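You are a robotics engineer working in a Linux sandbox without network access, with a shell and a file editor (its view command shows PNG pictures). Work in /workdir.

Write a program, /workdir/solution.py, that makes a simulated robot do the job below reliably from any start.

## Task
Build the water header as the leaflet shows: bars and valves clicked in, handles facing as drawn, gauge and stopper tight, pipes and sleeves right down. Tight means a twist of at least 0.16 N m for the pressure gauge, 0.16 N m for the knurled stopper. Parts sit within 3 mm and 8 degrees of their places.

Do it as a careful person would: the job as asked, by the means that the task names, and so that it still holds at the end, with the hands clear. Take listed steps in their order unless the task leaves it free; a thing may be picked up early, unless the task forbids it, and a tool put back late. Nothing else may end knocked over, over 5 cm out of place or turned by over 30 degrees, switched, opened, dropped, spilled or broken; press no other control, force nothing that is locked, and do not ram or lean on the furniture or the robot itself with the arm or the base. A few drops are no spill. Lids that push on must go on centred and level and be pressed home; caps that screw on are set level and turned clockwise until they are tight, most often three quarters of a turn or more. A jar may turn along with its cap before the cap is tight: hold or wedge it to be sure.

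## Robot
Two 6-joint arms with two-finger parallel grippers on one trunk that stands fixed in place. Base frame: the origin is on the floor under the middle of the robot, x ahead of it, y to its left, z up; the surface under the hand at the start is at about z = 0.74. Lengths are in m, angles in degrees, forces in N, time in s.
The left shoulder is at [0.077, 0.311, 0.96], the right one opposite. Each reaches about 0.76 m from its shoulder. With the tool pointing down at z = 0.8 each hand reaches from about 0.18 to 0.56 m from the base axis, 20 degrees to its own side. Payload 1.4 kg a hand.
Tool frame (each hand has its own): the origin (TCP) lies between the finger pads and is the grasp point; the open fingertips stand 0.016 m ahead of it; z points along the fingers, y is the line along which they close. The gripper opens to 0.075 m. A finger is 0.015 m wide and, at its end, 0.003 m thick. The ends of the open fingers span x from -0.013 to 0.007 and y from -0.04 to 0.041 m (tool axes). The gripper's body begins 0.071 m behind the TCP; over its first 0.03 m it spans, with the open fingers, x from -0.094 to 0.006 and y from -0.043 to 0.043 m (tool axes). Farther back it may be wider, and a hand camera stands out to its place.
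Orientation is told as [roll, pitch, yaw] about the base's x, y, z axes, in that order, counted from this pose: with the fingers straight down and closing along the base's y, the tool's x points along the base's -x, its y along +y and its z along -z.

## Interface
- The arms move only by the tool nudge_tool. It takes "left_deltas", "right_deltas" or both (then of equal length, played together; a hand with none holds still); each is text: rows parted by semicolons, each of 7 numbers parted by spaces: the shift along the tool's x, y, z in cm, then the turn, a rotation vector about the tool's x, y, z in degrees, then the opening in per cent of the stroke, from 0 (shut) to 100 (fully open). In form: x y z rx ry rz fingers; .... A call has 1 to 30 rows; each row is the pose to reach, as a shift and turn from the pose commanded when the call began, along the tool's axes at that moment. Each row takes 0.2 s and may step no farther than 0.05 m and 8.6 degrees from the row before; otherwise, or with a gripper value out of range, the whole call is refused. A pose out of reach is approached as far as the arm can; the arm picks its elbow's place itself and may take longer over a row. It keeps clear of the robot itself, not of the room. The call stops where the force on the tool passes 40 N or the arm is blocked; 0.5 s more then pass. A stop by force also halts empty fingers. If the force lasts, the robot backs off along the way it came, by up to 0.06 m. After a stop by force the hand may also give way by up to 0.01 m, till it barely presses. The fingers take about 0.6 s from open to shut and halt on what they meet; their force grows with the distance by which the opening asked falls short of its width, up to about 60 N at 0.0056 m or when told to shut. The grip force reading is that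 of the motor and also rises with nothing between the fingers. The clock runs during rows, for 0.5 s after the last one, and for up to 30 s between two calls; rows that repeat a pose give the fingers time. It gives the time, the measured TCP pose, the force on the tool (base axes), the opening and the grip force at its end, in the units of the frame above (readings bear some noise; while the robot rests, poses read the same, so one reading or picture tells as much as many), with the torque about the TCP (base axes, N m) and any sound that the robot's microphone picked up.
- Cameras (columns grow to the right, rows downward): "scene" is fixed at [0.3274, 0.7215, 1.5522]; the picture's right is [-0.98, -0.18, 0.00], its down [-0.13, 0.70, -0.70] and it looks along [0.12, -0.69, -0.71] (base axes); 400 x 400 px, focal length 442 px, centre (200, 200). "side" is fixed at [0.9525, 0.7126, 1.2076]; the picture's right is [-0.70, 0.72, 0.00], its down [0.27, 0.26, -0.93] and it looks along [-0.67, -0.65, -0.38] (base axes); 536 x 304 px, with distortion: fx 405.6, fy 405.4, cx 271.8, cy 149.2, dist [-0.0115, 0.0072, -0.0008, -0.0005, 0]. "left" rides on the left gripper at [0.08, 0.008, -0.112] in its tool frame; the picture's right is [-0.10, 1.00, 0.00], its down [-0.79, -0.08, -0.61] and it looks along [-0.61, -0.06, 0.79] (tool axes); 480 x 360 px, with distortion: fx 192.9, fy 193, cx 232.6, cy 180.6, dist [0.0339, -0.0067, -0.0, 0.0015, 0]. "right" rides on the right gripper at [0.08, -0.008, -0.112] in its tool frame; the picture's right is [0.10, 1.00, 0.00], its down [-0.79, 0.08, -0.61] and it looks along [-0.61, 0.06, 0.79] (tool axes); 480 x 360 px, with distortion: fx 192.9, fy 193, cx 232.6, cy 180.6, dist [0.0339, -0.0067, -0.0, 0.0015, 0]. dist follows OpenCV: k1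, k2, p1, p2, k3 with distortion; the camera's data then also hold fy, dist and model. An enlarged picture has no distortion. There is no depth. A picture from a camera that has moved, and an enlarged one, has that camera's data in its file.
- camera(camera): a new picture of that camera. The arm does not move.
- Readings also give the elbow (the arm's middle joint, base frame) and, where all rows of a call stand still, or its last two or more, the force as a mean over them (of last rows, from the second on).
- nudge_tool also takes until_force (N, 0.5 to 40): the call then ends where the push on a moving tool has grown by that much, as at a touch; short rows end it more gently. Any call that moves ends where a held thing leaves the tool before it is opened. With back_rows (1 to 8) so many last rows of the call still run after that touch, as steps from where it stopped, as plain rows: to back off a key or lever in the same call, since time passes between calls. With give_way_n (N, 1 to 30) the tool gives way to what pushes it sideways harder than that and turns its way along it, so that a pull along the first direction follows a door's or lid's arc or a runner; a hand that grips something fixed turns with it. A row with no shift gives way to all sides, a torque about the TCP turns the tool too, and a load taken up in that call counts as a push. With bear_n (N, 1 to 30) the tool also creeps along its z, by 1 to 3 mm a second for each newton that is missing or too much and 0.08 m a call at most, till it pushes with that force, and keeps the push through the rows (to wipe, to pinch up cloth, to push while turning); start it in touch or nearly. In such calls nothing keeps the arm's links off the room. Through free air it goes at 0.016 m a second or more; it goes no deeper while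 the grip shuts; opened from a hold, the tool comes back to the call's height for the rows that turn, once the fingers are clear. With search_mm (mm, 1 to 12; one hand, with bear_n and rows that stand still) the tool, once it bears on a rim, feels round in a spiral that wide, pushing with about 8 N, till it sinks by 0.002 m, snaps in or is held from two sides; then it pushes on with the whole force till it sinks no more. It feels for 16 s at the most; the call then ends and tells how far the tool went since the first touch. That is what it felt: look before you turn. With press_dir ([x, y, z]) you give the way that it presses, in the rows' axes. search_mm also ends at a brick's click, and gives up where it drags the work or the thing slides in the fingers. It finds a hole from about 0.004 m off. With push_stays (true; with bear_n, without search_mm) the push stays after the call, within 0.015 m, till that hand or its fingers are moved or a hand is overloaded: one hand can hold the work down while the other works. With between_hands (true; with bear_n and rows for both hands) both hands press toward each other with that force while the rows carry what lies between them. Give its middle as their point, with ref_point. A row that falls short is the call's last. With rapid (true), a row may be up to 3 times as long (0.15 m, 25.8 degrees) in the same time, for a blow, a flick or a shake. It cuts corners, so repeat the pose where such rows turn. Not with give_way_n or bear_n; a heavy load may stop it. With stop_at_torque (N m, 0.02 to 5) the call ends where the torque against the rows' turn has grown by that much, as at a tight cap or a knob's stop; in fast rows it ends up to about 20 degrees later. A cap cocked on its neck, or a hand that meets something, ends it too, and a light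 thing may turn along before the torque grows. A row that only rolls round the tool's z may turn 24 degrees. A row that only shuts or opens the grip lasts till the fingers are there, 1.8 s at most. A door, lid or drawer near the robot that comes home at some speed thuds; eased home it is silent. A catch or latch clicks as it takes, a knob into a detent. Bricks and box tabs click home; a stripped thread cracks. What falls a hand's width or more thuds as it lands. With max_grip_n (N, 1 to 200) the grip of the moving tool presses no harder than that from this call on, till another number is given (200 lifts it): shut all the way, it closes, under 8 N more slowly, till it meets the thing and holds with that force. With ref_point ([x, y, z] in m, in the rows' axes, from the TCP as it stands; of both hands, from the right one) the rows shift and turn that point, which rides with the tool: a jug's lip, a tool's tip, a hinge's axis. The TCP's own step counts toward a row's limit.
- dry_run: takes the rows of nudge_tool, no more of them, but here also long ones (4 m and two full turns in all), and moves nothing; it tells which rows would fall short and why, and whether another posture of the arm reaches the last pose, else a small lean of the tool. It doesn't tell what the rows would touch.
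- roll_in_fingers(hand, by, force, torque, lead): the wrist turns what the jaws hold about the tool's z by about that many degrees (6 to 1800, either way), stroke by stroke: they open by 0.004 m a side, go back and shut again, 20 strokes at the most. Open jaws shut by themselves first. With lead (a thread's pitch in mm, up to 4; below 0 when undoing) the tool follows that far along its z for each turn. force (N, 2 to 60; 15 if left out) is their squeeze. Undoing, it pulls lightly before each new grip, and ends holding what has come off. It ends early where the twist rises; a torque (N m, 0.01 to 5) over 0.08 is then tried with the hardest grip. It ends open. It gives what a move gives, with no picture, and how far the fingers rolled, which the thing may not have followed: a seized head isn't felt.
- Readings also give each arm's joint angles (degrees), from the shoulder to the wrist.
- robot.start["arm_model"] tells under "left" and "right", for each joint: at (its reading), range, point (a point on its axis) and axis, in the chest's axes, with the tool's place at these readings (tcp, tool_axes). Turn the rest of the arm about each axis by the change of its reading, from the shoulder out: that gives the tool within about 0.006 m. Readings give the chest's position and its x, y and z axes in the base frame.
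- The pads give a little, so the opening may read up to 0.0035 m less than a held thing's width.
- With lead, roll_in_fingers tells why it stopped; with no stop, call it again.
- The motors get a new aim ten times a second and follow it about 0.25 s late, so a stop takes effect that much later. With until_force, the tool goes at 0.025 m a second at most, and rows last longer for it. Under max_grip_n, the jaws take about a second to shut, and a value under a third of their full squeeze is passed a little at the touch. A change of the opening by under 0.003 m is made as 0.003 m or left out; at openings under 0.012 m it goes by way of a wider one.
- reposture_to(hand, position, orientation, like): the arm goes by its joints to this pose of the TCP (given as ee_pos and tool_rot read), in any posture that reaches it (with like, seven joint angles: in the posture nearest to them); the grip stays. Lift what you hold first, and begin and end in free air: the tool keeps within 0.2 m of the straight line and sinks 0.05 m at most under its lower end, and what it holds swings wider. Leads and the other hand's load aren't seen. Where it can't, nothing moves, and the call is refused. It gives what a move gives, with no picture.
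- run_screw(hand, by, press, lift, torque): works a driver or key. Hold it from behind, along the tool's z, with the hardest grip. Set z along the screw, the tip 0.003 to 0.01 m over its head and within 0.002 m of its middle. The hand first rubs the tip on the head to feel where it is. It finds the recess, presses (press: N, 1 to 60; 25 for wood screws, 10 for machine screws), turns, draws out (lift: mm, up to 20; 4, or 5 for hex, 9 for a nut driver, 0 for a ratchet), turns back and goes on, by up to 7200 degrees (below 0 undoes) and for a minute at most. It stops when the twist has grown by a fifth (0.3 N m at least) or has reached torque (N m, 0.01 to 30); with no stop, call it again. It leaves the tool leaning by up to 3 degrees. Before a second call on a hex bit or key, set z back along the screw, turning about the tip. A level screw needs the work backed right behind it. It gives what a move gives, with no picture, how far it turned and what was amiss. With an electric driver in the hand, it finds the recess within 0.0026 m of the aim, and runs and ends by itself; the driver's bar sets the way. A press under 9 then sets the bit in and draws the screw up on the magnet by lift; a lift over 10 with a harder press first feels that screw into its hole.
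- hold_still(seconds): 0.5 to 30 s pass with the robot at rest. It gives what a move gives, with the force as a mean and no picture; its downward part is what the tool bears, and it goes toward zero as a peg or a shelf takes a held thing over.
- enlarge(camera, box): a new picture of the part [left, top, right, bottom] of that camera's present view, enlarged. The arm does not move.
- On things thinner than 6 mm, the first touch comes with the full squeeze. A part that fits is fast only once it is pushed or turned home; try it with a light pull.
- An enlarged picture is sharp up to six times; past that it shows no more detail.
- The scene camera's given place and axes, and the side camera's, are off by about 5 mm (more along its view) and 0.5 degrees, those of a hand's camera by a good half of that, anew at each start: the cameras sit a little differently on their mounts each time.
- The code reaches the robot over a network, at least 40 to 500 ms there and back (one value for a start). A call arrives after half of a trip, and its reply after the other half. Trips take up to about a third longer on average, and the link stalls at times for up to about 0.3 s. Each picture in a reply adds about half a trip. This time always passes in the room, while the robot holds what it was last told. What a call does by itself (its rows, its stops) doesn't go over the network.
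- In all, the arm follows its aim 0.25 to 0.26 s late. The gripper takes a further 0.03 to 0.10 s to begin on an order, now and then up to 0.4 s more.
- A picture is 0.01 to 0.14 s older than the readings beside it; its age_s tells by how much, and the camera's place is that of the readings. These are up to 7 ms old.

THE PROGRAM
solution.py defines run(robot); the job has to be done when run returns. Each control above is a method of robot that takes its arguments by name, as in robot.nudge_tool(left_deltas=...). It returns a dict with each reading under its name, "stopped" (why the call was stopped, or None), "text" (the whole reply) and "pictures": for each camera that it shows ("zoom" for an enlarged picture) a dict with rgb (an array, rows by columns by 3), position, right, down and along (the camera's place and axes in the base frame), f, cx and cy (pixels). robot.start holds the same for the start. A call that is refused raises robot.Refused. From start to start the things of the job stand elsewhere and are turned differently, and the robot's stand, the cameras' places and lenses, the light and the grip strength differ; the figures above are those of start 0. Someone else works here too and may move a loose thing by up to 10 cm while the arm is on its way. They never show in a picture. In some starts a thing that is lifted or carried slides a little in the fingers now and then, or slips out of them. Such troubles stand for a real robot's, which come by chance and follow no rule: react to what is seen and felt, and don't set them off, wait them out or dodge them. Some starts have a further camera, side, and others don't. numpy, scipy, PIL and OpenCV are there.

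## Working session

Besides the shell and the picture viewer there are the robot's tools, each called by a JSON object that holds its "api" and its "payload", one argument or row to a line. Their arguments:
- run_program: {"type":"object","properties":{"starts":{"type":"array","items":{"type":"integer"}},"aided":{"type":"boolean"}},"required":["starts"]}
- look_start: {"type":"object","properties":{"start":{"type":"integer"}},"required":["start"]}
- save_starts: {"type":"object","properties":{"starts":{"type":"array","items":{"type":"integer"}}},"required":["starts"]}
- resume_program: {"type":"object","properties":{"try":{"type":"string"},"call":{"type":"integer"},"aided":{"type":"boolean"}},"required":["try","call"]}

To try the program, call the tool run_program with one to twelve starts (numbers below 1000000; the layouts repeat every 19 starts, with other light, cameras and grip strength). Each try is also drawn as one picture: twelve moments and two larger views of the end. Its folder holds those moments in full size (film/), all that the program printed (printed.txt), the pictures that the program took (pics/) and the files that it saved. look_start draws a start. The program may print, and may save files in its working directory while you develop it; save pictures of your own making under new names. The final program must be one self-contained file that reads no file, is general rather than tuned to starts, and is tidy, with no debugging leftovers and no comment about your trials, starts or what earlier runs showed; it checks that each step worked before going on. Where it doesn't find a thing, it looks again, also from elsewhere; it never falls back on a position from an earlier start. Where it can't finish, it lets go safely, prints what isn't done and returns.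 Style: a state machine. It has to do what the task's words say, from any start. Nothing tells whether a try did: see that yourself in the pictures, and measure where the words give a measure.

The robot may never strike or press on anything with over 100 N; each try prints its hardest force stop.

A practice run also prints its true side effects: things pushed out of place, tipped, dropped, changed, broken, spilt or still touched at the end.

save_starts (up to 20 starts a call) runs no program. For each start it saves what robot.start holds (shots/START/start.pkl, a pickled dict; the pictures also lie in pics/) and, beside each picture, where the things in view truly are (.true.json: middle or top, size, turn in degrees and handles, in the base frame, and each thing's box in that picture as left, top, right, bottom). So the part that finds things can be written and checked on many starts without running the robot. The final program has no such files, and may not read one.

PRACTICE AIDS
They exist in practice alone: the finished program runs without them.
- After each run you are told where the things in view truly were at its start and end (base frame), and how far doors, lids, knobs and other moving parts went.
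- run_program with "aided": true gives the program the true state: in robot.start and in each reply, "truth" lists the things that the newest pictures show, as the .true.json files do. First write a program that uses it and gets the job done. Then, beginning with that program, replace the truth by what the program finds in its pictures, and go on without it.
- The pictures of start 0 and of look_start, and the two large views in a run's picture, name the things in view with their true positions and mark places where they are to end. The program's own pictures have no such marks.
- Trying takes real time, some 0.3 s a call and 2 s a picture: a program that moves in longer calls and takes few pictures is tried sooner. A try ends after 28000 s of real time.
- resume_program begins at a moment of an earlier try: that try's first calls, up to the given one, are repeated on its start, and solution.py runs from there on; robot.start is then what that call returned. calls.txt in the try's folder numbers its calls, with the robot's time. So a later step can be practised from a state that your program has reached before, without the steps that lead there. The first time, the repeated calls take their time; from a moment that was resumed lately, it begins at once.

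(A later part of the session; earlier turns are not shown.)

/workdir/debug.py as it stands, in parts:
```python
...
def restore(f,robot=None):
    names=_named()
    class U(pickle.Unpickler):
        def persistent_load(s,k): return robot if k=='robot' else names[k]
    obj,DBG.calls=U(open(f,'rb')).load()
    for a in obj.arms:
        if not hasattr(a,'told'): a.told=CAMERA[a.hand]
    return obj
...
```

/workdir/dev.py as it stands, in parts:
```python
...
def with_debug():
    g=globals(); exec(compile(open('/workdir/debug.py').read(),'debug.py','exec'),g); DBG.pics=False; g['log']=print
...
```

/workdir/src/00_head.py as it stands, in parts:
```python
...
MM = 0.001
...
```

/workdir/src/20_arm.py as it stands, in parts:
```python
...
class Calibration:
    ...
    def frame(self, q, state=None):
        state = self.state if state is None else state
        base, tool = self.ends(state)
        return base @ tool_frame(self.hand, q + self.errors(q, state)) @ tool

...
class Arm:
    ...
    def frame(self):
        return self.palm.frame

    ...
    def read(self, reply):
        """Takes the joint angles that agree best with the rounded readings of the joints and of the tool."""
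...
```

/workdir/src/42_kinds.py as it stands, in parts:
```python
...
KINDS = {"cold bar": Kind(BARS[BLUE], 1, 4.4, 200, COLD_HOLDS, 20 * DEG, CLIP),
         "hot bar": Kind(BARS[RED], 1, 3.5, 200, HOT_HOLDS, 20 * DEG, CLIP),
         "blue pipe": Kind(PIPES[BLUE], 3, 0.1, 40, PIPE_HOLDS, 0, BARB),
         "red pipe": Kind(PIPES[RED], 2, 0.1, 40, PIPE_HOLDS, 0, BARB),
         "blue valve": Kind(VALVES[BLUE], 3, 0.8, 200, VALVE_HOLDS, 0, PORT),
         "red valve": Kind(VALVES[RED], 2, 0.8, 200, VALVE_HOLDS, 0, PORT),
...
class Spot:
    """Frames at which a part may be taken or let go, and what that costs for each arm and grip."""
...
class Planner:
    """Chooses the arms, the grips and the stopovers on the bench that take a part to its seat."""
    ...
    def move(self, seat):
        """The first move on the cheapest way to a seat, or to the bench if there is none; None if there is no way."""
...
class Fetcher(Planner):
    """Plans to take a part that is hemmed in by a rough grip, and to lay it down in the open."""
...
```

```bash
cd /workdir && ./Q 047 | sed 's/ w0 v0\]/]/g'; ls runs/047_start47 runs/047_start47/pics | head -30
```

```text
== 047_start42
24 34s r28 SURVEY HBl>[64] HBr>[86] HBl[111 w7 v1 P14]* CBl>[155]S CBr[180 w5 v1 P14]* str[224 w12 v3 Pk14:0.37] gar[378 w4 v1 Pk23:0.15] gar[561 w1 v0 Pk4:0.38] RVr[608 w8 v1 P18]* I RVr>[666] I RVr>[699]O
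713 1512s r1454 *** SETBACK the right arm was stopped on its way
721 1527s r1469 SURVEY RVr[762 w6 v1 P18]* BVr[807 w8 v1 P18]* BVr[860 w7 v1 P18]* BVr[907 w9 v1 P24]* RPl[960 w9 v1 P14] RPl[1011 w6 v1 P14] BPl[1055 w9 v0 P14]S BPl[1119 w8 v1 P14] BPl[1173 w8 v1 P14]S slr[1222 w89 v24]
1679 2790s r2958 *** SETBACK the sleeve doesn't go into its seat
1687 2812s r2985 SURVEY sll[1720 w35 v5] slr[1903 w51 v11] slr[2149 w4 v1]SS slr[2185 w4 v1] I slr[2231 w7 v2]
2283 3551s r3870 REVIEW
2293 3576s r3888 DOUBT []
2293 3576s r3888 FINISH
2295 3588s r3894 END done 19 of 19
== 047_start47
24 27s r25 SURVEY BVl>[63]L
81 146s r165 *** SETBACK the blue valve has slipped from the hand
81 146s r165 SURVEY HBl>[120]L
135 265s r294 *** SETBACK the hot bar has slipped from the hand
135 265s r294 SURVEY I CBr>[182]CB CBl[217 w6 v1 P14]* BVr>[261]CCC
286 516s r579 *** SETBACK the fingers don't get round the blue valve
286 516s r579 SURVEY
326 583s r655 SURVEY
364 665s r745 SURVEY I
413 803s r881 SURVEY
452 871s r971 SURVEY
486 956s r1056 SURVEY gar[524 w4 v1 Pk9:0.35] BVr[613 w6 v1 P18]* BVr[656 w7 v1 P18]* I BVr>[713] BVr>[737] BVl[757 w11 v1 P36](EX False blue valve sup 0.59 seen 251 xy 1.3 2.7 depth 10.1 rot -0.1 -0.3 -0.8 filled False ove)
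823 1512s r1636 *** SETBACK the blue valve isn't in its seat
823 1512s r1636 SURVEY I MISSING ['blue valve']
878 1638s r1765 SURVEY MISSING ['blue valve'] I MISSING ['blue valve'] I
936 1773s r1916 *** SETBACK Traceback (most recent call last):
  File "solution.py", line 2743, in step
    self.state = getattr(self, "on_" + self.state.name.lower())()
                 ~~~~~~~~~~~~~~~~~~~~~~~~~~~~~~~~~~~~~~~~~~~~~~^^
  File "solution.py", line 2871, in on_inspect
    self.inspect(self.suspect)
    ~~~~~~~~~~~~^^^^^^^^^^^^^^
  File "solution.py", line 2350, in inspect
    self.things.remove(part)
    ~~~~~~~~~~~~~~~~~~^^^^^^
ValueError: list.remove(x): x not in list
 BPl[941 w12 v1 P14] BPl[999 w7 v1 P14] BPl[1043 w56 v10 P20]*
1263 2071s r2348 *** SETBACK the blue pipe jams
1271 2087s r2364 SURVEY MISSING ['blue valve'] BPr[1306 w53 v12 P14]
1513 2328s r2733 *** SETBACK the blue pipe doesn't go into its seat
1521 2348s r2761 SURVEY MISSING ['blue valve'] BPl[1561 w48 v12 P14]
1741 2574s r3133 *** SETBACK the blue pipe doesn't go into its seat
1741 2574s r3133 END done 7 of 19
== 047_start51
24 27s r25 SURVEY I sll>[78] HBl>[100]
107 200s r244 *** SETBACK the hot bar doesn't show where it should
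107 200s r244 SURVEY HBl>[147] HBl[169 w6 v1 P22]* CBl>[212]S CBl[233 w11 v1 P34]B CBl[305 w2 v0 P14]* str[331 w8 v1 Pk20:0.34] gar[500 w4 v1 Pk10:0.34] RVr[605 w10 v1 P30]B(EX True red valve sup 0.60 seen 400 xy -0.4 0.0 depth 11.1 rot -0.5 3.9 0.9 filled False over [) RVl[660 w4 v0 P24]* I RVr>[703] RVl[728 w6 v1 P18]* BVr[779 w8 v1 P24]* BVr[824 w13 v2 P10]* BVr[900 w7 v1 P18]* RPl[944 w5 v1 P14] RPl[980 w7 v1 P14] BPl[1027 w13 v1 P14] BPl[1097 w6 v1 P14] BPl[1138 w12 v1 P14] sll[1199 w7 v1]S sll[1252 w10 v1] slr[1319 w72 v14] sll[1685 w7 v1] slr[1738 w23 v4]
1877 2327s r2649 REVIEW
1887 2351s r2669 DOUBT []
1887 2351s r2669 FINISH
1889 2361s r2676 END done 19 of 19
== 047_start57
24 29s r27 SURVEY HBl>[66] HBr[88 w11 v1 P28]B HBr[152 w5 v0 P34]C*B CBl>[194] CBr[221 w4 v1 P14]* str[261 w4 v1 Pk13:0.40] gar[373 w7 v2 Pk12:0.35] RVr[501 w18 v8 P10]* I RVr>[613] RVr[637 w13 v1 P18]* BVr[715 w12 v1 P18]* BVr[783 w8 v2 P24]* I BVr>[844]
859 1296s r1412 *** SETBACK the fingers didn't close on the blue valve as they should
859 1296s r1412 SURVEY I BVr>[906]
922 1429s r1538 *** SETBACK the fingers didn't close on the blue valve as they should
922 1429s r1538 SURVEY I BVr~[975] I BVr>[1000] BVl>[1020] BVr[1045 w7 v1 P18]* RPl[1093 w8 v1 P14] RPl[1141 w10 v1 P14] BPl[1194 w9 v1 P14] BPl[1245 w7 v1 P14] BPl[1294 w7 v1 P14] slr[1340 w11 v1]S slr[1414 w102 v18]SS
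1924 2541s r2909 *** SETBACK the sleeve doesn't go into its seat
1932 2561s r2932 SURVEY sll[1975 w5 v1] slr[2022 w52 v16] sll[2285 w6 v1] I slr[2345 w20 v5]
2461 3129s r3679 REVIEW
2471 3149s r3696 DOUBT []
2471 3149s r3696 FINISH
2473 3159s r3702 END done 19 of 19
runs/047_start47:
calls.txt
ck
film
film.png
fit
log.txt
pics
printed.txt
solution.py
trace.pkl

runs/047_start47/pics:
000_left.json
000_left.png
000_right.json
000_right.png
000_scene.json
000_scene.png
000_side.json
000_side.png
003_left.json
003_left.png
006_left.json
006_left.png
008_left.json
008_left.png
010_zoom.json
010_zoom.png
012_zoom.json
```

```bash
cd /workdir && ./P 047_start47 24 300 260
```

```text
24 SURVEY
63 parts cold bar(364 313 770 t88)40 hot bar(462 371 770 t90)41 red pipe(517 389 796 t0)56 red pipe(539 345 796 t0)59 blue pipe(495 434 796 t0)42 blue pipe(473 479 796 t0)41 blue pipe(451 523 796 t0)37 gauge(578 -175 767 t0)53 stopper(579 -275 760 t0)58 blue v
63 PICK blue valve(462 -73 774 t0) left cost 0.3 w24 at [461.4 -74. 783.2] az -61 tilt 20 -> at [345.2 2.9 782.7] az -45 tilt 20 bench risk 0.2
68 crept left [0. 0. 0. -0.4 0. 0. ]
68 track blue valve sup 0.71 seen 191 [0.5 -0.2 0.1] mm [-0.2 -0.4 -0.2] deg
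70 track blue valve sup 0.75 seen 192 [0.1 -0.4 0. ] mm [-0. -0. 0.1] deg
74 close_in True [-0.4 0.4 -3.6] mm [0.4 0.2 -0.4] deg
74 approach off [-0.4 0.4 -3.6] mm [0.4 0.2 -0.4] deg part moved [0.6 -1.3 -0.1] mm [-0.5 -0.7 2.6] deg
75 clasp width 22.6 want 23.8
78 track blue valve sup 0.71 seen 202 in hand [-2.1 -0.2 -4. ] mm [0.2 -0.3 -1. ] deg
79 call nudge_tool left {} F [-1.0, 0.4, -1.1] w 0.0 | stopped in row 6 (left hand): the held thing left the tool; the commanded pose is now the measured one
81 *** SETBACK the blue valve has slipped from the hand
81 SURVEY
120 parts hot bar(462 372 770 t90)41 cold bar(364 314 770 t89)31 red pipe(540 345 796 t0)61 red pipe(517 390 796 t0)53 blue pipe(495 435 796 t0)45 blue pipe(473 480 796 t0)45 blue pipe(451 524 796 t0)42 gauge(578 -175 767 t0)50 blue valve(498 -176 779 t0)43 bl
120 PICK hot bar(462 372 770 t90) left cost 8.1 w24 at [443.8 355.4 776. ] az 36 tilt 40 -> at [258.2 171.4 789. ] az 150 tilt 30 bench risk 1.4
125 track hot bar sup 0.64 seen 888 [-0.3 -0. 0. ] mm [0.2 -0. 0.2] deg
127 track hot bar sup 0.62 seen 806 [0.1 -0. -0.1] mm [-0.1 0. -0. ] deg
128 close_in True [0.4 -0.9 0.2] mm [-1.1 -0.3 -0.2] deg
128 approach off [0.4 -0.9 0.2] mm [-1.1 -0.3 -0.2] deg part moved [0.3 -0.2 -0.2] mm [0.2 -0.5 -0.1] deg
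129 clasp width 24.1 want 24.1
132 track hot bar sup 0.62 seen 843 in hand [-0.3 0.2 0.2] mm [-1. -0.5 0.6] deg
133 call nudge_tool left {} F [0.3, -0.7, 0.2] w 0.0 | stopped in row 5 (left hand): the held thing left the tool; the commanded pose is now the measured one
135 *** SETBACK the hot bar has slipped from the hand
135 SURVEY
172 parts hot bar(484 381 770 t91)47 cold bar(364 313 770 t89)36 red pipe(540 345 796 t0)58 blue pipe(473 479 796 t0)45 red pipe(517 390 796 t0)49 blue pipe(451 524 796 t0)45 blue pipe(495 434 796 t0)37 gauge(579 -175 767 t0)49 stopper(579 -275 760 t0)54 red v
172 INSPECT blue valve(468 -80 756 t90) q 0.25
178 crept right [0. -0.08 0.18 0.18 0.09 -0.46]
179 crept right [0. 0. 0. 0. -0.11 -0.33]
182 parts hot bar(484 381 769 t91)47 cold bar(364 313 770 t89)36 red pipe(539 345 794 t0)58 blue pipe(472 479 794 t0)45 red pipe(516 389 794 t0)49 blue pipe(450 524 796 t0)45 blue pipe(494 434 794 t0)37 gauge(579 -176 766 t0)49 stopper(579 -275 760 t0)54 red v
182 PICK cold bar(364 313 770 t89) right cost 5.8 w24 at [349.9 277.6 774.7] az 32 tilt 51 -> at [298.7 -96.1 786.1] az 135 tilt 40 bench risk 0.9
187 track cold bar sup 0.53 seen 1198 [-0. 0.5 -0.1] mm [0. 0.2 0.1] deg
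189 track cold bar sup 0.53 seen 1150 [0.2 -0. 0.3] mm [0.2 -0.7 0. ] deg
193 close_in False [0.5 4.5 9.3] mm [1. 0.6 -0.5] deg
195 track cold bar sup 0.54 seen 1162 [0.1 -0.2 1.8] mm [1.7 -4.9 -0.5] deg
198 track cold bar sup 0.62 seen 1077 [-0.1 -0.2 -0.2] mm [-0.1 0.6 0.1] deg
201 close_in True [-0.5 -0.8 -0.5] mm [1.3 -1.9 -0.7] deg
201 approach off [-0.5 -0.8 -0.5] mm [1.3 -1.9 -0.7] deg part moved [0.1 -0.3 -0.6] mm [0.2 0.5 0.5] deg
202 clasp width 23.3 want 24.1
204 call nudge_tool right {} F [-0.7, 1.3, -1.1] w 0.0237 | stopped in row 8 (right hand): the arm was blocked; the commanded pose is now the measured one
205 track cold bar sup 0.65 seen 1053 in hand [0.5 -0. 0.7] mm [0.3 3. -0.3] deg
210 track cold bar sup 0.79 seen 1077 in hand [0.2 0.3 -0.1] mm [-0. 1.5 -0.2] deg
217 track cold bar sup 0.78 seen 1017 [-0.2 0.3 -0.1] mm [0.2 0.3 -0.1] deg
217 PICK cold bar(310 -70 761 t0) left cost 0.1 w24 at [294.1 -91.2 786.8] az -61 tilt 10 -> at [459.8 66.6 809.1] az -30 tilt 10 seat risk 0.0
223 track cold bar sup 0.77 seen 1114 [0.1 -0.1 -0.3] mm [-0. -0.1 -0. ] deg
225 crept left [-0.07 0.17 -0.34 0.17 -0.16 0. ]
225 track cold bar sup 0.75 seen 1044 [0. -0. 0.] mm [-0.2 0.1 -0.1] deg
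227 close_in True [0.5 -0. -0.5] mm [0.6 -0.5 0. ] deg
227 approach off [0.5 -0. -0.5] mm [0.6 -0.5 0. ] deg part moved [-0.2 -0.2 0.2] mm [0.4 0.9 -0.1] deg
228 clasp width 24.1 want 24.1
231 track cold bar sup 0.76 seen 1095 in hand [0.4 0. -0.9] mm [0.5 -0.4 -0.1] deg
234 track cold bar sup 0.74 seen 1090 in hand [0.4 0. -0.8] mm [0.4 -0.5 -0. ] deg
239 watch sup 0.66/0.70 xy 3.2 6.5 depth -27.8 rot 0.9 -0.4 1.1 land -5.21 11.41
242 watch sup 0.66/0.67 xy 4.8 -0.2 depth -10.5 rot -0.7 -1.2 0.2 land 1.56 1.76
247 watch sup 0.65/0.69 xy 2.8 -2.6 depth -10.2 rot -1.4 -0.8 0.0 land -0.41 -0.74
250 watch sup 0.65/0.68 xy 3.1 -2.2 depth -10.2 rot -1.3 -0.9 0.0 land -0.10 -0.30
251 swing 2.4 F [-7.1 4.4 -4.3]
253 watch sup 0.65/0.70 xy -0.6 0.5 depth 8.9 rot -0.4 0.3 -0.0 
253 FASTEN
254 call nudge_tool left {} F [0.2, -1.6, 0.1] w 0.0241 | heard: snap
254 shove 14 stop None
256 watch sup 0.63/0.70 xy -0.1 0.3 depth 18.7 rot -0.1 0.4 -0.0 
261 examine True cold bar sup 0.66 seen 1947 xy -0.1 0.2 depth 18.7 rot 0.0 0.5 -0.0 filled True over [0. 0.]
261 PICK blue valve(467 -80 755 t90) right cost 12.8 w11 at [491.4 -86.7 763. ] az 95 tilt 23 -> at [310.4 -56.7 762.4] az 120 tilt 30 bench risk 7.1
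266 track blue valve sup 0.52 seen 233 [-0.5 0.1 0.7] mm [-0.2 0.2 -0.6] deg
268 track blue valve sup 0.51 seen 203 [0. -1.4 -0.6] mm [4.4 0.3 0.3] deg
268 close_in False [-4.2 2.4 18. ] mm [-3.3 0.7 -0.4] deg
270 track blue valve sup 0.60 seen 218 [0.1 0.2 0. ] mm [1.2 0.1 -0.3] deg
273 track blue valve sup 0.49 seen 209 [-0. -0.3 -0.1] mm [0.7 0.1 0.2] deg
277 close_in False [1.4 2.3 4.1] mm [0.9 -0.2 0.6] deg
279 track blue valve sup 0.53 seen 206 [0.1 -0.1 0.1] mm [0.4 0. 1. ] deg
281 track blue valve sup 0.50 seen 211 [-0.1 -0.3 -0.1] mm [0.5 0. 0.1] deg
285 close_in False [1.3 2.7 3.5] mm [1.4 -0.4 1. ] deg
286 *** SETBACK the fingers don't get round the blue valve
286 SURVEY
```

View /workdir/runs/047_start47/film.png

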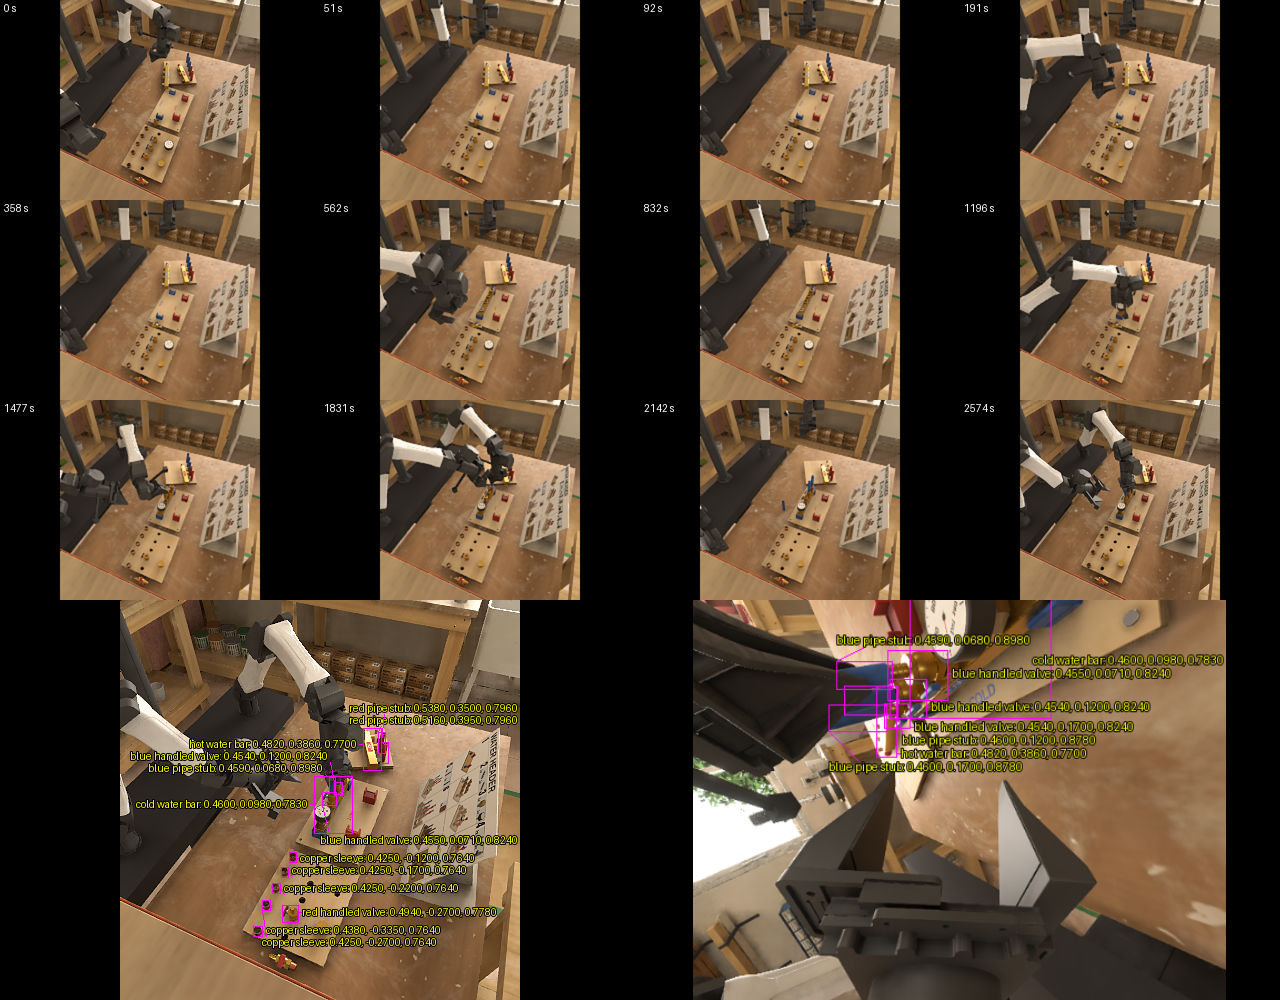

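```bash
cd /workdir && ./P 047_start47 713 1110 200 | grep -v crept | cut -c1-190 | awk 'NR<75 || NR%3==0'
```

```text
713 parts hot bar(484 381 770 t90)43 red pipe(540 346 795 t0)61 red pipe(517 390 795 t0)54 blue pipe(495 435 794 t1)49 blue pipe(473 480 794 t0)47 blue pipe(451 525 795 t1)44 sleeve(429 -176
713 PICK blue valve(467 -81 756 t90) right cost 13.4 w11 at [490.8 -85. 763.6] az 97 tilt 16 -> at [360.1 -243.1 763.6] az 90 tilt 15 bench risk 9.4
717 track blue valve sup 0.60 seen 218 [-0.5 0.2 0.3] mm [-0.9 0.1 -0.6] deg
719 track blue valve sup 0.61 seen 225 [0. 0. 0.1] mm [0.2 0.1 -0.1] deg
723 close_in True [1.1 -0.2 1.1] mm [-0.9 -0.6 -0.1] deg
723 approach off [1.1 -0.2 1.1] mm [-0.9 -0.6 -0.1] deg part moved [0.2 -0.5 1. ] mm [-1.1 1.5 0.2] deg
724 clasp width 10.4 want 11.2
727 track blue valve sup 0.64 seen 223 in hand [2.5 -0.4 0.6] mm [-0.5 1.2 -0.4] deg
730 track blue valve sup 0.67 seen 215 in hand [2.4 -0.3 0.9] mm [-1.1 1.1 -0.7] deg
737 track blue valve sup 0.65 seen 215 [-0.3 0.2 0.4] mm [-0.3 0.7 0. ] deg
737 PICK blue valve(334 -237 756 t91) right cost 18.2 w11 at [358.4 -240.8 760.5] az -168 tilt 1 -> at [318.9 -109.6 761. ] az 28 tilt 0 bench risk 2.5
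741 track blue valve sup 0.64 seen 231 [-0.2 -0.1 0.2] mm [-0.2 0.2 0.1] deg
743 track blue valve sup 0.72 seen 225 [-0.4 -0.1 0.6] mm [0.1 0.3 -0.1] deg
743 close_in True [1. -0.5 0.7] mm [-0.3 -0.4 0. ] deg
743 approach off [1. -0.5 0.7] mm [-0.3 -0.4 0. ] deg part moved [-0.1 0.5 -0.6] mm [-1. -0.4 -0.4] deg
744 clasp width 10.4 want 11.2
747 track blue valve sup 0.71 seen 226 in hand [1.3 0.5 -1.2] mm [-0.5 1. 0.5] deg
750 track blue valve sup 0.74 seen 228 in hand [1.3 0.4 -0.9] mm [-1.2 1.2 0.3] deg
757 track blue valve sup 0.70 seen 232 [-0.4 -0. 0.1] mm [-0.6 -0.1 -0.1] deg
757 PICK blue valve(324 -137 755 t91) left cost 9.8 w11 at [310.4 -105. 755.7] az -59 tilt 51 -> at [459.6 61.8 858.8] az 45 tilt 40 seat risk 4.7
764 track blue valve sup 0.56 seen 169 [-0.4 0.5 0.2] mm [-0.3 0.2 -0. ] deg
766 track blue valve sup 0.63 seen 134 [0.4 -0.4 -0.3] mm [0.3 0.5 -0.1] deg
767 close_in True [-0.6 -0.2 -0.5] mm [-0.4 -0.3 0.2] deg
767 approach off [-0.6 -0.2 -0.5] mm [-0.4 -0.3 0.2] deg part moved [-0.9 0.4 -0. ] mm [-0.5 2.2 -0.7] deg
768 clasp width 10.4 want 11.2
771 track blue valve sup 0.55 seen 53 in hand [0.8 0.2 0.5] mm [0.4 1.7 -0. ] deg
775 track blue valve sup 0.58 seen 49 in hand [-0. -0.9 0.8] mm [1.5 1.1 0.6] deg
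780 watch sup 0.59/0.67 xy 0.7 -2.0 depth -30.8 rot -0.2 -0.1 0.5 land -5.91 5.77
783 watch sup 0.66/0.65 xy 3.0 -4.7 depth -9.6 rot -2.1 -1.1 0.5 land 0.84 -2.17
789 watch sup 0.65/0.65 xy 3.0 -3.7 depth -10.1 rot -2.4 -1.3 1.1 land 0.68 -1.05
794 watch sup 0.65/0.65 xy 3.0 -3.2 depth -10.4 rot -2.7 -1.6 1.7 land 0.63 -0.39
800 watch sup 0.67/0.66 xy 2.6 -2.6 depth -10.5 rot -2.6 -1.5 1.9 land 0.20 0.25
801 swing 2.5 F [-1.5 0.5 2.3]
803 watch sup 0.57/0.66 xy 0.1 0.4 depth 3.5 rot -1.3 -0.8 1.4 
803 FASTEN
804 shove 10 stop None
806 watch sup 0.50/0.61 xy 1.0 0.6 depth 8.9 rot -0.4 -0.8 0.7 
807 shove 18 stop None
809 watch sup 0.57/0.63 xy 1.9 3.0 depth 10.1 rot 0.6 -0.3 0.3 
810 shove 24 stop None
812 watch sup 0.56/0.65 xy 2.0 3.6 depth 10.8 rot 1.1 -0.7 0.1 
813 shove 30 stop None
815 watch sup 0.55/0.66 xy 1.8 4.2 depth 11.1 rot 1.8 -0.5 0.1 
816 shove 36 stop None
818 watch sup 0.60/0.64 xy 2.1 4.1 depth 10.8 rot 1.3 -1.3 -0.0 
823 examine False blue valve sup 0.59 seen 251 xy 1.3 2.7 depth 10.1 rot -0.1 -0.3 -0.8 filled False over [0. 0.]
823 *** SETBACK the blue valve isn't in its seat
823 SURVEY
868 refit 0.37>0.37 r [4.7 7.2 3.2] mm [-0.8 -0.3 0.6] deg sup 0.36/365 0.1s
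868 refit 0.44>0.44 r [0.2 -0.4 -3. ] mm [0.3 0.1 -0.1] deg sup 0.44/822 0.2s
868 parts hot bar(484 380 770 t91)45 red pipe(540 345 796 t0)61 red pipe(517 390 796 t0)52 blue pipe(496 435 796 t0)42 blue pipe(474 480 796 t0)40 blue pipe(450 523 796 t0)39 stopper(578 -27
868 INSPECT blue valve(475 42 772 t110) q 0.10
878 parts hot bar(484 380 770 t91)45 red pipe(540 345 796 t0)61 red pipe(517 390 796 t0)52 blue pipe(496 435 796 t0)42 blue pipe(474 480 796 t0)40 blue pipe(450 523 796 t0)39 stopper(579 -27
878 SURVEY
917 parts hot bar(483 381 770 t91)45 red pipe(540 345 796 t0)59 red pipe(517 389 796 t0)49 blue pipe(495 435 796 t0)44 blue pipe(473 480 796 t0)46 blue pipe(451 525 796 t0)47 red valve(499 -
924 examine True blue valve sup 0.64 seen 213 xy -0.6 -0.4 depth 9.5 rot -3.0 1.1 -1.1 filled False over [0. 0.]
924 INSPECT blue valve(457 66 828 t3) q 0.00
936 parts hot bar(484 381 770 t90)45 red pipe(539 346 795 t0)59 red pipe(516 390 795 t0)49 blue pipe(495 435 795 t1)44 blue pipe(473 480 795 t0)46 blue pipe(451 524 796 t0)47 red valve(499 -
936 INSPECT blue valve(457 66 828 t3) q 0.00
936 *** SETBACK Traceback (most recent call last):
941 examine True blue valve sup 0.64 seen 213 xy 0.0 -0.0 depth 12.8 rot -0.0 -0.0 -1.1 filled True over [0. 0.]
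941 PICK blue pipe(451 524 796 t0) left cost 0.3 w16 at [450.2 520.7 795.5] az 77 tilt 10 -> at [458. 167.8 877.4] az -20 tilt 11 seat risk 0.3
945 track blue pipe sup 0.79 seen 184 [-0. -0.1 -0.1] mm [-0.1 0. -0. ] deg
947 track blue pipe sup 0.61 seen 199 [0.1 0.2 0.1] mm [0.1 0. 0. ] deg
947 close_in True [-0.2 1.4 0.2] mm [-0.2 -0.1 0.1] deg
947 approach off [-0.2 1.4 0.2] mm [-0.2 -0.1 0.1] deg part moved [0.7 1. -0.7] mm [0.1 -0.4 0. ] deg
948 clasp width 14.8 want 15.8
951 track blue pipe sup 0.74 seen 192 in hand [0.3 -0.2 -2.1] mm [0.4 -0.3 -0.1] deg
954 track blue pipe sup 0.69 seen 178 in hand [0.5 0.1 -2.2] mm [0.1 -0.5 -0. ] deg
959 watch sup 0.79/0.67 xy -0.8 -0.7 depth -32.4 rot 0.1 -1.0 -0.0 land -7.16 2.05
962 watch sup 0.82/0.64 xy 2.7 -2.9 depth -11.6 rot -0.7 -1.6 -0.0 land 0.13 -1.81
967 watch sup 0.83/0.67 xy 2.3 -1.4 depth -10.7 rot -0.4 -1.4 -0.0 land -0.08 -0.43
968 swing 2.7 F [-4.4 1. -0.7]
970 watch sup 0.83/0.67 xy -0.6 0.3 depth 9.7 rot 0.4 2.5 -0.0 
970 FASTEN
974 shove 14 stop None
982 watch sup 0.69/0.66 xy 0.5 -0.3 depth 19.0 rot -1.3 -1.3 0.0 
991 watch sup 0.72/0.70 xy 0.4 -0.5 depth 18.7 rot -1.5 -2.4 0.0 
999 examine True blue pipe sup 0.84 seen 410 xy 0.1 -0.1 depth 20.1 rot -0.1 -1.0 -0.0 filled True over [-0.04 0.87]
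1007 track blue pipe sup 0.52 seen 200 [0.1 0.2 0.6] mm [0.1 -0. -0. ] deg
1008 clasp width 14.8 want 15.8
1020 watch sup 0.80/0.73 xy 1.3 0.4 depth -29.8 rot -0.1 -0.4 0.0 land -4.02 3.36
1027 swing 2.5 F [-5.7 2.6 -0.3]
1030 shove 8 stop None
1035 watch sup 0.76/0.75 xy -0.4 0.0 depth 19.7 rot -0.3 0.2 0.0 
1043 examine True blue pipe sup 0.90 seen 410 xy 0.1 -0.2 depth 20.1 rot -0.3 0.2 0.0 filled True over [-0.39 0.82]
1050 track blue pipe sup 0.73 seen 174 [0.4 -0.1 -0.1] mm [-0. 0.1 -0. ] deg
1052 clasp width 14.8 want 15.8
1063 watch sup 0.93/0.64 xy -1.1 -1.7 depth -31.5 rot 0.0 0.2 -0.0 land -6.23 1.43
1071 swing 2.6 F [-5.4 2.8 1.4]
1076 watch sup 0.90/0.64 xy 0.7 -0.2 depth -1.7 rot 0.3 -1.1 0.0 
1082 watch sup 0.90/0.64 xy 2.0 -1.2 depth -9.7 rot -0.3 -1.8 -0.0 land 0.18 -0.14
1086 shove 14 stop None
1094 watch sup 0.90/0.64 xy 1.9 -1.4 depth -11.8 rot -0.3 -1.8 0.0 land -0.28 -0.09
1098 shove 14 stop None
1108 watch sup 0.91/0.64 xy 3.8 -4.5 depth -13.3 rot -0.9 -1.5 -0.0 land 1.43 -3.10
```

```bash
cd /workdir && ls runs/047_start47/fit | sed -n '1,2000p' | awk -F_ '$1>=803 && $1<=823' | tr '\n' ' '; ./M 4 0.7 runs/047_start47/fit/0803_*.jpg runs/047_start47/fit/0809_*.jpg runs/047_start47/fit/0818_*.jpg runs/047_start47/fit/0823_[01].jpg
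```

```text
0803_0.jpg 0803_1.jpg 0806_0.jpg 0806_1.jpg 0809_0.jpg 0809_1.jpg 0812_0.jpg 0812_1.jpg 0815_0.jpg 0815_1.jpg 0818_0.jpg 0818_1.jpg 0823_0.jpg 0823_1.jpg 
```

View /workdir/tmp/m.png

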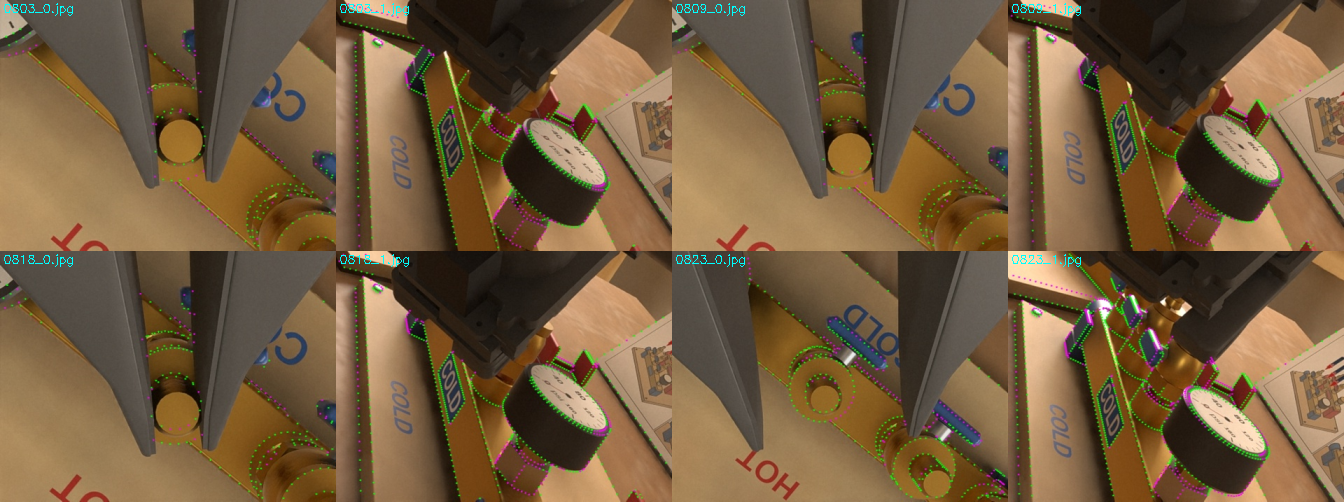

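```bash
cd /workdir && ls runs/047_start47/ck | head -30 | tr '\n' ' '; cat > tmp/a.py <<'EOF'
exec(open('/workdir/dev.py').read()); with_debug()
f=sorted(glob.glob('/workdir/runs/047_start47/ck/032*_CHOOSE.pkl'))[0]
j=restore(f); seat=j.seats[0]; print(seat.name)
p=[b for b in j.things if b.name=='hot bar'][0]; print(p.frame)
for b in j.things[2:]:
    print(b.name,(b.middle/MM).round(0),end='; ')
print()
def test(tag):
    P=Planner(j,p,[]); st=Spot(P,p.frame@P.twins,exact=True); print(tag,'taking',st.giving.min(),'move',(lambda m:m and (m.cost,m.risk))(P.move(seat)),'fetch',(lambda m:m and (m.cost,m.risk))(Fetcher(j,p,[]).move(None)))
test('all')
T=list(j.things)
for b in T:
    if 'pipe' in b.name and b.name in KINDS:
        j.things=[x for x in T if x is not b]; test('without %s %s'%(b.name,(b.middle/MM).round(0)))
j.things=[x for x in T if not('pipe' in x.name and x.name in KINDS)]; test('no pipes')
EOF
python tmp/a.py; ./M 2 1.3 runs/047_start47/pics/29[0-9]_left.png runs/047_start47/pics/30[0-3]_left.png; ls runs/047_start47/pics | awk -F_ '$1>=287 && $1<=306' | grep png | tr '\n' ' '
```

```text
0024_SURVEY.pkl 0063_CHOOSE.pkl 0078_SET_DOWN.pkl 0081_RECOVER.pkl 0081_SURVEY.pkl 0120_CHOOSE.pkl 0132_SET_DOWN.pkl 0135_RECOVER.pkl 0135_SURVEY.pkl 0172_CHOOSE.pkl 0172_INSPECT.pkl 0182_CHOOSE.pkl 0205_SET_DOWN.pkl 0217_CHOOSE.pkl 0231_ENTER.pkl 0253_FASTEN.pkl 0259_CHECK.pkl 0261_CHOOSE.pkl 0286_RECOVER.pkl 0286_SURVEY.pkl 0326_CHOOSE.pkl 0326_SURVEY.pkl 0364_CHOOSE.pkl 0364_SURVEY.pkl 0403_CHOOSE.pkl 0403_INSPECT.pkl 0413_CHOOSE.pkl 0413_SURVEY.pkl 0452_CHOOSE.pkl 0452_SURVEY.pkl hot bar
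[[ 0.01 -0.47  0.89  0.48]
 [-0.    0.89  0.47  0.37]
 [-1.   -0.    0.01  0.77]
 [ 0.    0.    0.    1.  ]]
board [503.  80. 770.]; rack [ 696. -659.  990.]; cold bar [463.  93. 783.]; leaflet [777. 113. 875.]; pipe tray [432. 404. 748.]; parts tray [ 509. -225.  748.]; hot bar [484. 381. 770.]; red pipe [517. 390. 796.]; red pipe [540. 345. 796.]; blue pipe [473. 480. 796.]; blue pipe [451. 525. 796.]; blue pipe [495. 435. 796.]; gauge [ 578. -175.  767.]; stopper [ 579. -275.  761.]; red valve [ 499. -276.  780.]; blue valve [468. -83. 757.]; blue valve [ 499. -176.  778.]; red valve [ 525. -376.  758.]; blue valve [ 499. -226.  778.]; sleeve [ 429. -127.  764.]; sleeve [ 443. -341.  764.]; sleeve [ 430. -277.  764.]; sleeve [ 430. -227.  764.]; sleeve [ 430. -176.  764.]; 
all taking inf move None fetch None
without red pipe [517. 390. 796.] taking 7.508800245150319 move (np.float64(27.165543159337066), np.float64(7.508800245150319)) fetch (np.float64(8.748628711752579), np.float64(6.404768373239879))
without red pipe [540. 345. 796.] taking 1.2660995810145472 move (np.float64(14.399583829890526), np.float64(1.2660995810145472)) fetch (np.float64(3.7422531445339384), np.float64(2.649265568551762))
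without blue pipe [473. 480. 796.] taking 6.0598388774887875 move (np.float64(23.126746877799334), np.float64(7.089425772512323)) fetch None
without blue pipe [451. 525. 796.] taking inf move None fetch None
without blue pipe [495. 435. 796.] taking 3.1648873364357883 move (np.float64(17.23019028945046), np.float64(3.1648873364357883)) fetch None
no pipes taking 0.15056969466534842 move (np.float64(12.367692646884331), np.float64(0.15056969466534842)) fetch (np.float64(2.5046861528953306), np.float64(1.411698576913154))
287_zoom.png 290_zoom.png 291_zoom.png 295_zoom.png 296_zoom.png 300_right.png 301_zoom.png 303_zoom.png 305_zoom.png [ WARN:0@0.008] global loadsave.cpp:275 findDecoder imread_('runs/047_start47/pics/29[0-9]_left.png'): can't open/read file: check file path/integrity
Traceback (most recent call last):
  File "/workdir/./M", line 7, in <module>
    if im.shape[:2]==(360,480) or 'zoom' in f or 'fit/' in f: im=im[::-1,::-1]
       ^^^^^^^^
AttributeError: 'NoneType' object has no attribute 'shape'
```

```bash
cd /workdir && for r in 044 045 046 047; do echo $r; ./Q $r | grep -o "== .*\|sl[lr]\[[0-9]* w[0-9]* v[0-9]*" | sed -E 's/== [0-9]+_start([0-9]+).*/| \1:/; s/sl([lr])\[[0-9]+ w[0-9]+ v/\1/' | tr '\n' ' '; echo; done; ./P 047_start42 1222 1400 150
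```

```text
044
| 39: l3 r5 l1 r1 | 46: l1 l1 r2 r1 r1 | 52: r1 r1 r2 r1 r0 l0 | 62: l1 l1 r7 r1 r1 
045
| 44: r1 r1 l1 r1 r1 | 49: | 53: r1 l1 l1 l1 l1 | 58: l1 r1 r2 l1 r2 
046
| 42: | 45: l1 l1 l1 r1 r1 | 48: r1 r3 r1 r1 r1 | 50: r2 r9 l1 l1 r1 l1 | 51: l4 l1 r1 l1 r1 | 54: l0 l0 l1 l1 l1 l1 r1 | 56: l1 r9 l1 r1 r2 l1 | 57: r1 r1 r1 r1 r1 
047
| 42: r24 l5 r11 r1 r1 r2 | 47: | 51: l1 l1 r14 l1 r4 | 57: r1 r18 l1 r16 l1 r5 
1222 examine True blue pipe sup 0.82 seen 448 xy 0.3 0.5 depth 19.8 rot -0.1 -0.2 -0.0 filled True over [0.32 0.43]
1222 PICK sleeve(406 -392 763 t0) right cost 3.3 w19 at [397.6 -389.7 772.8] az -15 tilt 50 -> at [550.9 81.8 946.3] az 41 tilt 51 seat risk 2.4
1226 crept right [0. 0. 0.3 -0.44 0.15 0.16]
1227 track sleeve sup 0.78 seen 124 [-1.1 0.3 0.2] mm [-0. 0. 0.] deg
1229 crept right [0.08 0.08 0.28 -0.43 0.16 0.1 ]
1229 track sleeve sup 0.82 seen 115 [-0.3 0.1 0.1] mm [0. -0. 0.] deg
1233 close_in True [-0.2 0. -0.4] mm [-0.2 0.2 0.2] deg
1233 approach off [-0.2 0. -0.4] mm [-0.2 0.2 0.2] deg part moved [-2.1 -0.8 0.4] mm [-0.2 1. 0.1] deg
1234 clasp width 18.4 want 19.1
1237 crept right [0. -0.06 0.31 0. 0.07 0. ]
1237 track sleeve sup 0.79 seen 114 in hand [-0.3 -0. 0.9] mm [0.5 3.8 -0.6] deg
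1239 crept right [0. -0.13 0.46 -0.54 0. 0. ]
1240 track sleeve sup 0.79 seen 114 in hand [-0.9 0. 1.4] mm [0.4 3. -0.4] deg
1245 crept right [0. -0.15 0.48 -0.38 0. 0. ]
1245 watch sup 0.71/0.84 xy -8.0 4.7 depth -28.7 rot 2.5 0.1 0.0 land -6.22 6.22
1248 crept right [0. -0.23 0.62 -0.41 0.27 -0.07]
1248 watch sup 0.66/0.87 xy 0.7 0.2 depth -17.3 rot 2.6 -1.3 -0.0 land 0.49 -0.62
1254 crept right [0. -0.18 0.51 -0.38 0. 0. ]
1254 watch sup 0.61/0.86 xy 0.3 0.3 depth -16.7 rot 3.2 -1.0 0.0 land 0.10 -0.42
1260 crept right [0. -0.17 0.5 -0.38 0.08 0.08]
1260 watch sup 0.61/0.87 xy -0.2 -0.1 depth -14.9 rot 3.5 -0.8 -0.0 land -0.39 -0.56
1266 crept right [0. -0.2 0.5 -0.36 0. 0.06]
1266 watch sup 0.60/0.87 xy -0.4 -0.1 depth -13.8 rot 3.7 -0.7 0.0 land -0.59 -0.53
1272 crept right [0. -0.18 0.49 -0.34 0.06 0. ]
1272 watch sup 0.60/0.87 xy -0.3 0.0 depth -12.7 rot 3.7 -0.8 -0.0 land -0.46 -0.38
1277 crept right [0. -0.14 0.44 -0.34 0.07 0.09]
1277 watch sup 0.65/0.87 xy -0.4 -0.0 depth -9.3 rot 3.9 -0.6 0.0 land -0.50 -0.28
1281 crept right [0. -0.14 0.41 -0.32 0.07 0. ]
1281 watch sup 0.64/0.87 xy -0.3 0.1 depth -7.7 rot 4.1 -0.5 0.0 land -0.39 -0.18
1285 crept right [0. -0.13 0.44 -0.4 0. 0. ]
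1285 watch sup 0.64/0.87 xy 0.2 0.4 depth -8.1 rot 4.3 -0.3 0.0 land 0.22 -0.03
1286 swing 1.7 F [1.1 0.1 2.3]
1288 crept right [0. -0.14 0.44 -0.36 0.07 0. ]
1288 watch sup 0.61/0.86 xy -0.3 -0.7 depth 2.6 rot 3.1 1.2 -0.0 
1289 swing -1.5 F [5.1 4.4 1.9]
1294 crept right [0. -0.18 0.49 -0.34 0.09 0. ]
1294 watch sup 0.63/0.88 xy -0.3 0.7 depth -11.4 rot 4.6 0.9 0.0 land -0.26 0.27
1300 crept right [0. -0.2 0.48 -0.32 0.11 0. ]
1300 watch sup 0.65/0.88 xy -0.1 -0.2 depth -10.2 rot 3.6 0.6 -0.0 land -0.33 -0.57
1306 crept right [0. -0.18 0.54 -0.41 0. 0. ]
1306 watch sup 0.68/0.88 xy 0.2 0.2 depth -8.9 rot 3.5 0.6 0.0 land 0.11 -0.27
1312 crept right [0. -0.16 0.51 -0.4 0.1 0.06]
1312 watch sup 0.64/0.87 xy -0.0 0.3 depth -6.1 rot 3.6 0.7 0.0 land -0.02 0.04
1314 swing -0.8 F [2.8 2.7 1.7]
1318 crept right [0. -0.13 0.42 -0.34 0.07 0. ]
1318 watch sup 0.65/0.87 xy 0.0 0.3 depth -17.9 rot 4.8 -0.3 -0.0 land -0.04 -0.40
1322 crept right [0. -0.2 0.54 -0.4 0.06 0. ]
1322 watch sup 0.61/0.88 xy -0.2 0.5 depth -16.0 rot 5.4 -0.3 -0.0 land -0.23 -0.09
1327 crept right [0. -0.18 0.44 -0.32 0.11 0. ]
1327 watch sup 0.59/0.88 xy 0.1 0.5 depth -14.3 rot 5.6 -0.9 -0.0 land 0.12 -0.10
1328 swing 2.1 F [-1.6 -1.1 2.3]
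1329 swing 1.7 F [-2.9 -3. 0.9]
1331 crept right [0. -0.12 0.4 -0.34 0. 0. ]
1331 watch sup 0.65/0.86 xy -0.0 -0.2 depth 0.2 rot 3.1 0.6 -0.0 
1332 swing -1.2 F [2.9 2.3 -0.6]
1336 crept right [0. -0.13 0.45 -0.38 0.09 0. ]
1336 watch sup 0.58/0.88 xy -0.0 0.2 depth -15.0 rot 5.0 -0.8 -0.0 land -0.09 -0.37
1342 crept right [0. -0.18 0.48 -0.33 0. 0.07]
1342 watch sup 0.60/0.88 xy 0.1 0.6 depth -15.3 rot 5.7 -1.1 -0.0 land 0.15 -0.11
1346 crept right [0. -0.13 0.44 -0.36 0. 0. ]
1346 watch sup 0.60/0.88 xy -0.1 0.7 depth -14.1 rot 6.2 -1.3 0.0 land 0.02 0.14
1352 crept right [0. -0.11 0.42 -0.35 0.1 0. ]
1352 watch sup 0.66/0.88 xy -0.5 0.3 depth -11.8 rot 6.0 -0.8 0.0 land -0.50 -0.02
1357 crept right [-0.06 -0.16 0.51 -0.38 0.08 0. ]
1357 watch sup 0.69/0.88 xy 0.1 0.3 depth -11.6 rot 5.8 -1.1 -0.0 land 0.06 -0.21
1360 crept right [0. -0.14 0.44 -0.35 0.06 0. ]
1360 watch sup 0.67/0.87 xy -0.2 0.4 depth -9.8 rot 5.9 -1.0 -0.0 land -0.21 0.03
1366 crept right [0. -0.17 0.46 -0.38 0.1 0. ]
1366 watch sup 0.69/0.88 xy 0.1 0.3 depth -7.4 rot 5.6 -1.1 0.0 land 0.09 -0.04
1367 swing 1.7 F [-0.6 -0.7 2.2]
1368 swing 1.7 F [-1.9 -0.4 0.7]
1370 crept right [0. -0.12 0.46 -0.36 0. 0.07]
1370 watch sup 0.64/0.85 xy 0.2 -0.2 depth 1.2 rot 4.7 -0.5 -0.0 
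1374 crept right [0. -0.1 0.43 -0.35 0. 0.07]
1374 watch sup 0.61/0.90 xy 0.3 -0.5 depth 2.0 rot 4.7 -0.4 0.0 
1378 crept right [0. -0.14 0.39 -0.3 0.07 0. ]
1378 watch sup 0.57/0.90 xy 1.6 -3.5 depth -19.9 rot 2.9 -1.8 -0.0 land 0.20 -4.51
1384 crept right [0. -0.23 0.57 -0.37 0. 0. ]
1384 watch sup 0.55/0.88 xy 0.3 1.2 depth -22.5 rot 4.3 -2.5 0.0 land 0.57 0.23
1387 crept right [-0.08 -0.16 0.86 -0.27 0. 0. ]
1387 watch sup 0.60/0.90 xy -1.0 -0.2 depth -17.8 rot 4.3 -2.4 0.0 land -1.22 -0.57
1390 crept right [0. -0.17 0.47 -0.37 0. 0. ]
1390 watch sup 0.57/0.89 xy -0.1 0.8 depth -16.7 rot 5.0 -3.0 0.0 land 0.01 0.15
1394 crept right [0. -0.16 0.45 -0.32 0. 0. ]
1394 watch sup 0.57/0.91 xy -0.1 0.8 depth -15.8 rot 5.2 -3.2 -0.0 land -0.00 0.16
1398 crept right [0. -0.14 0.46 -0.39 0. 0. ]
1398 watch sup 0.60/0.90 xy -0.1 0.8 depth -14.5 rot 5.4 -3.4 -0.0 land -0.03 0.20
```

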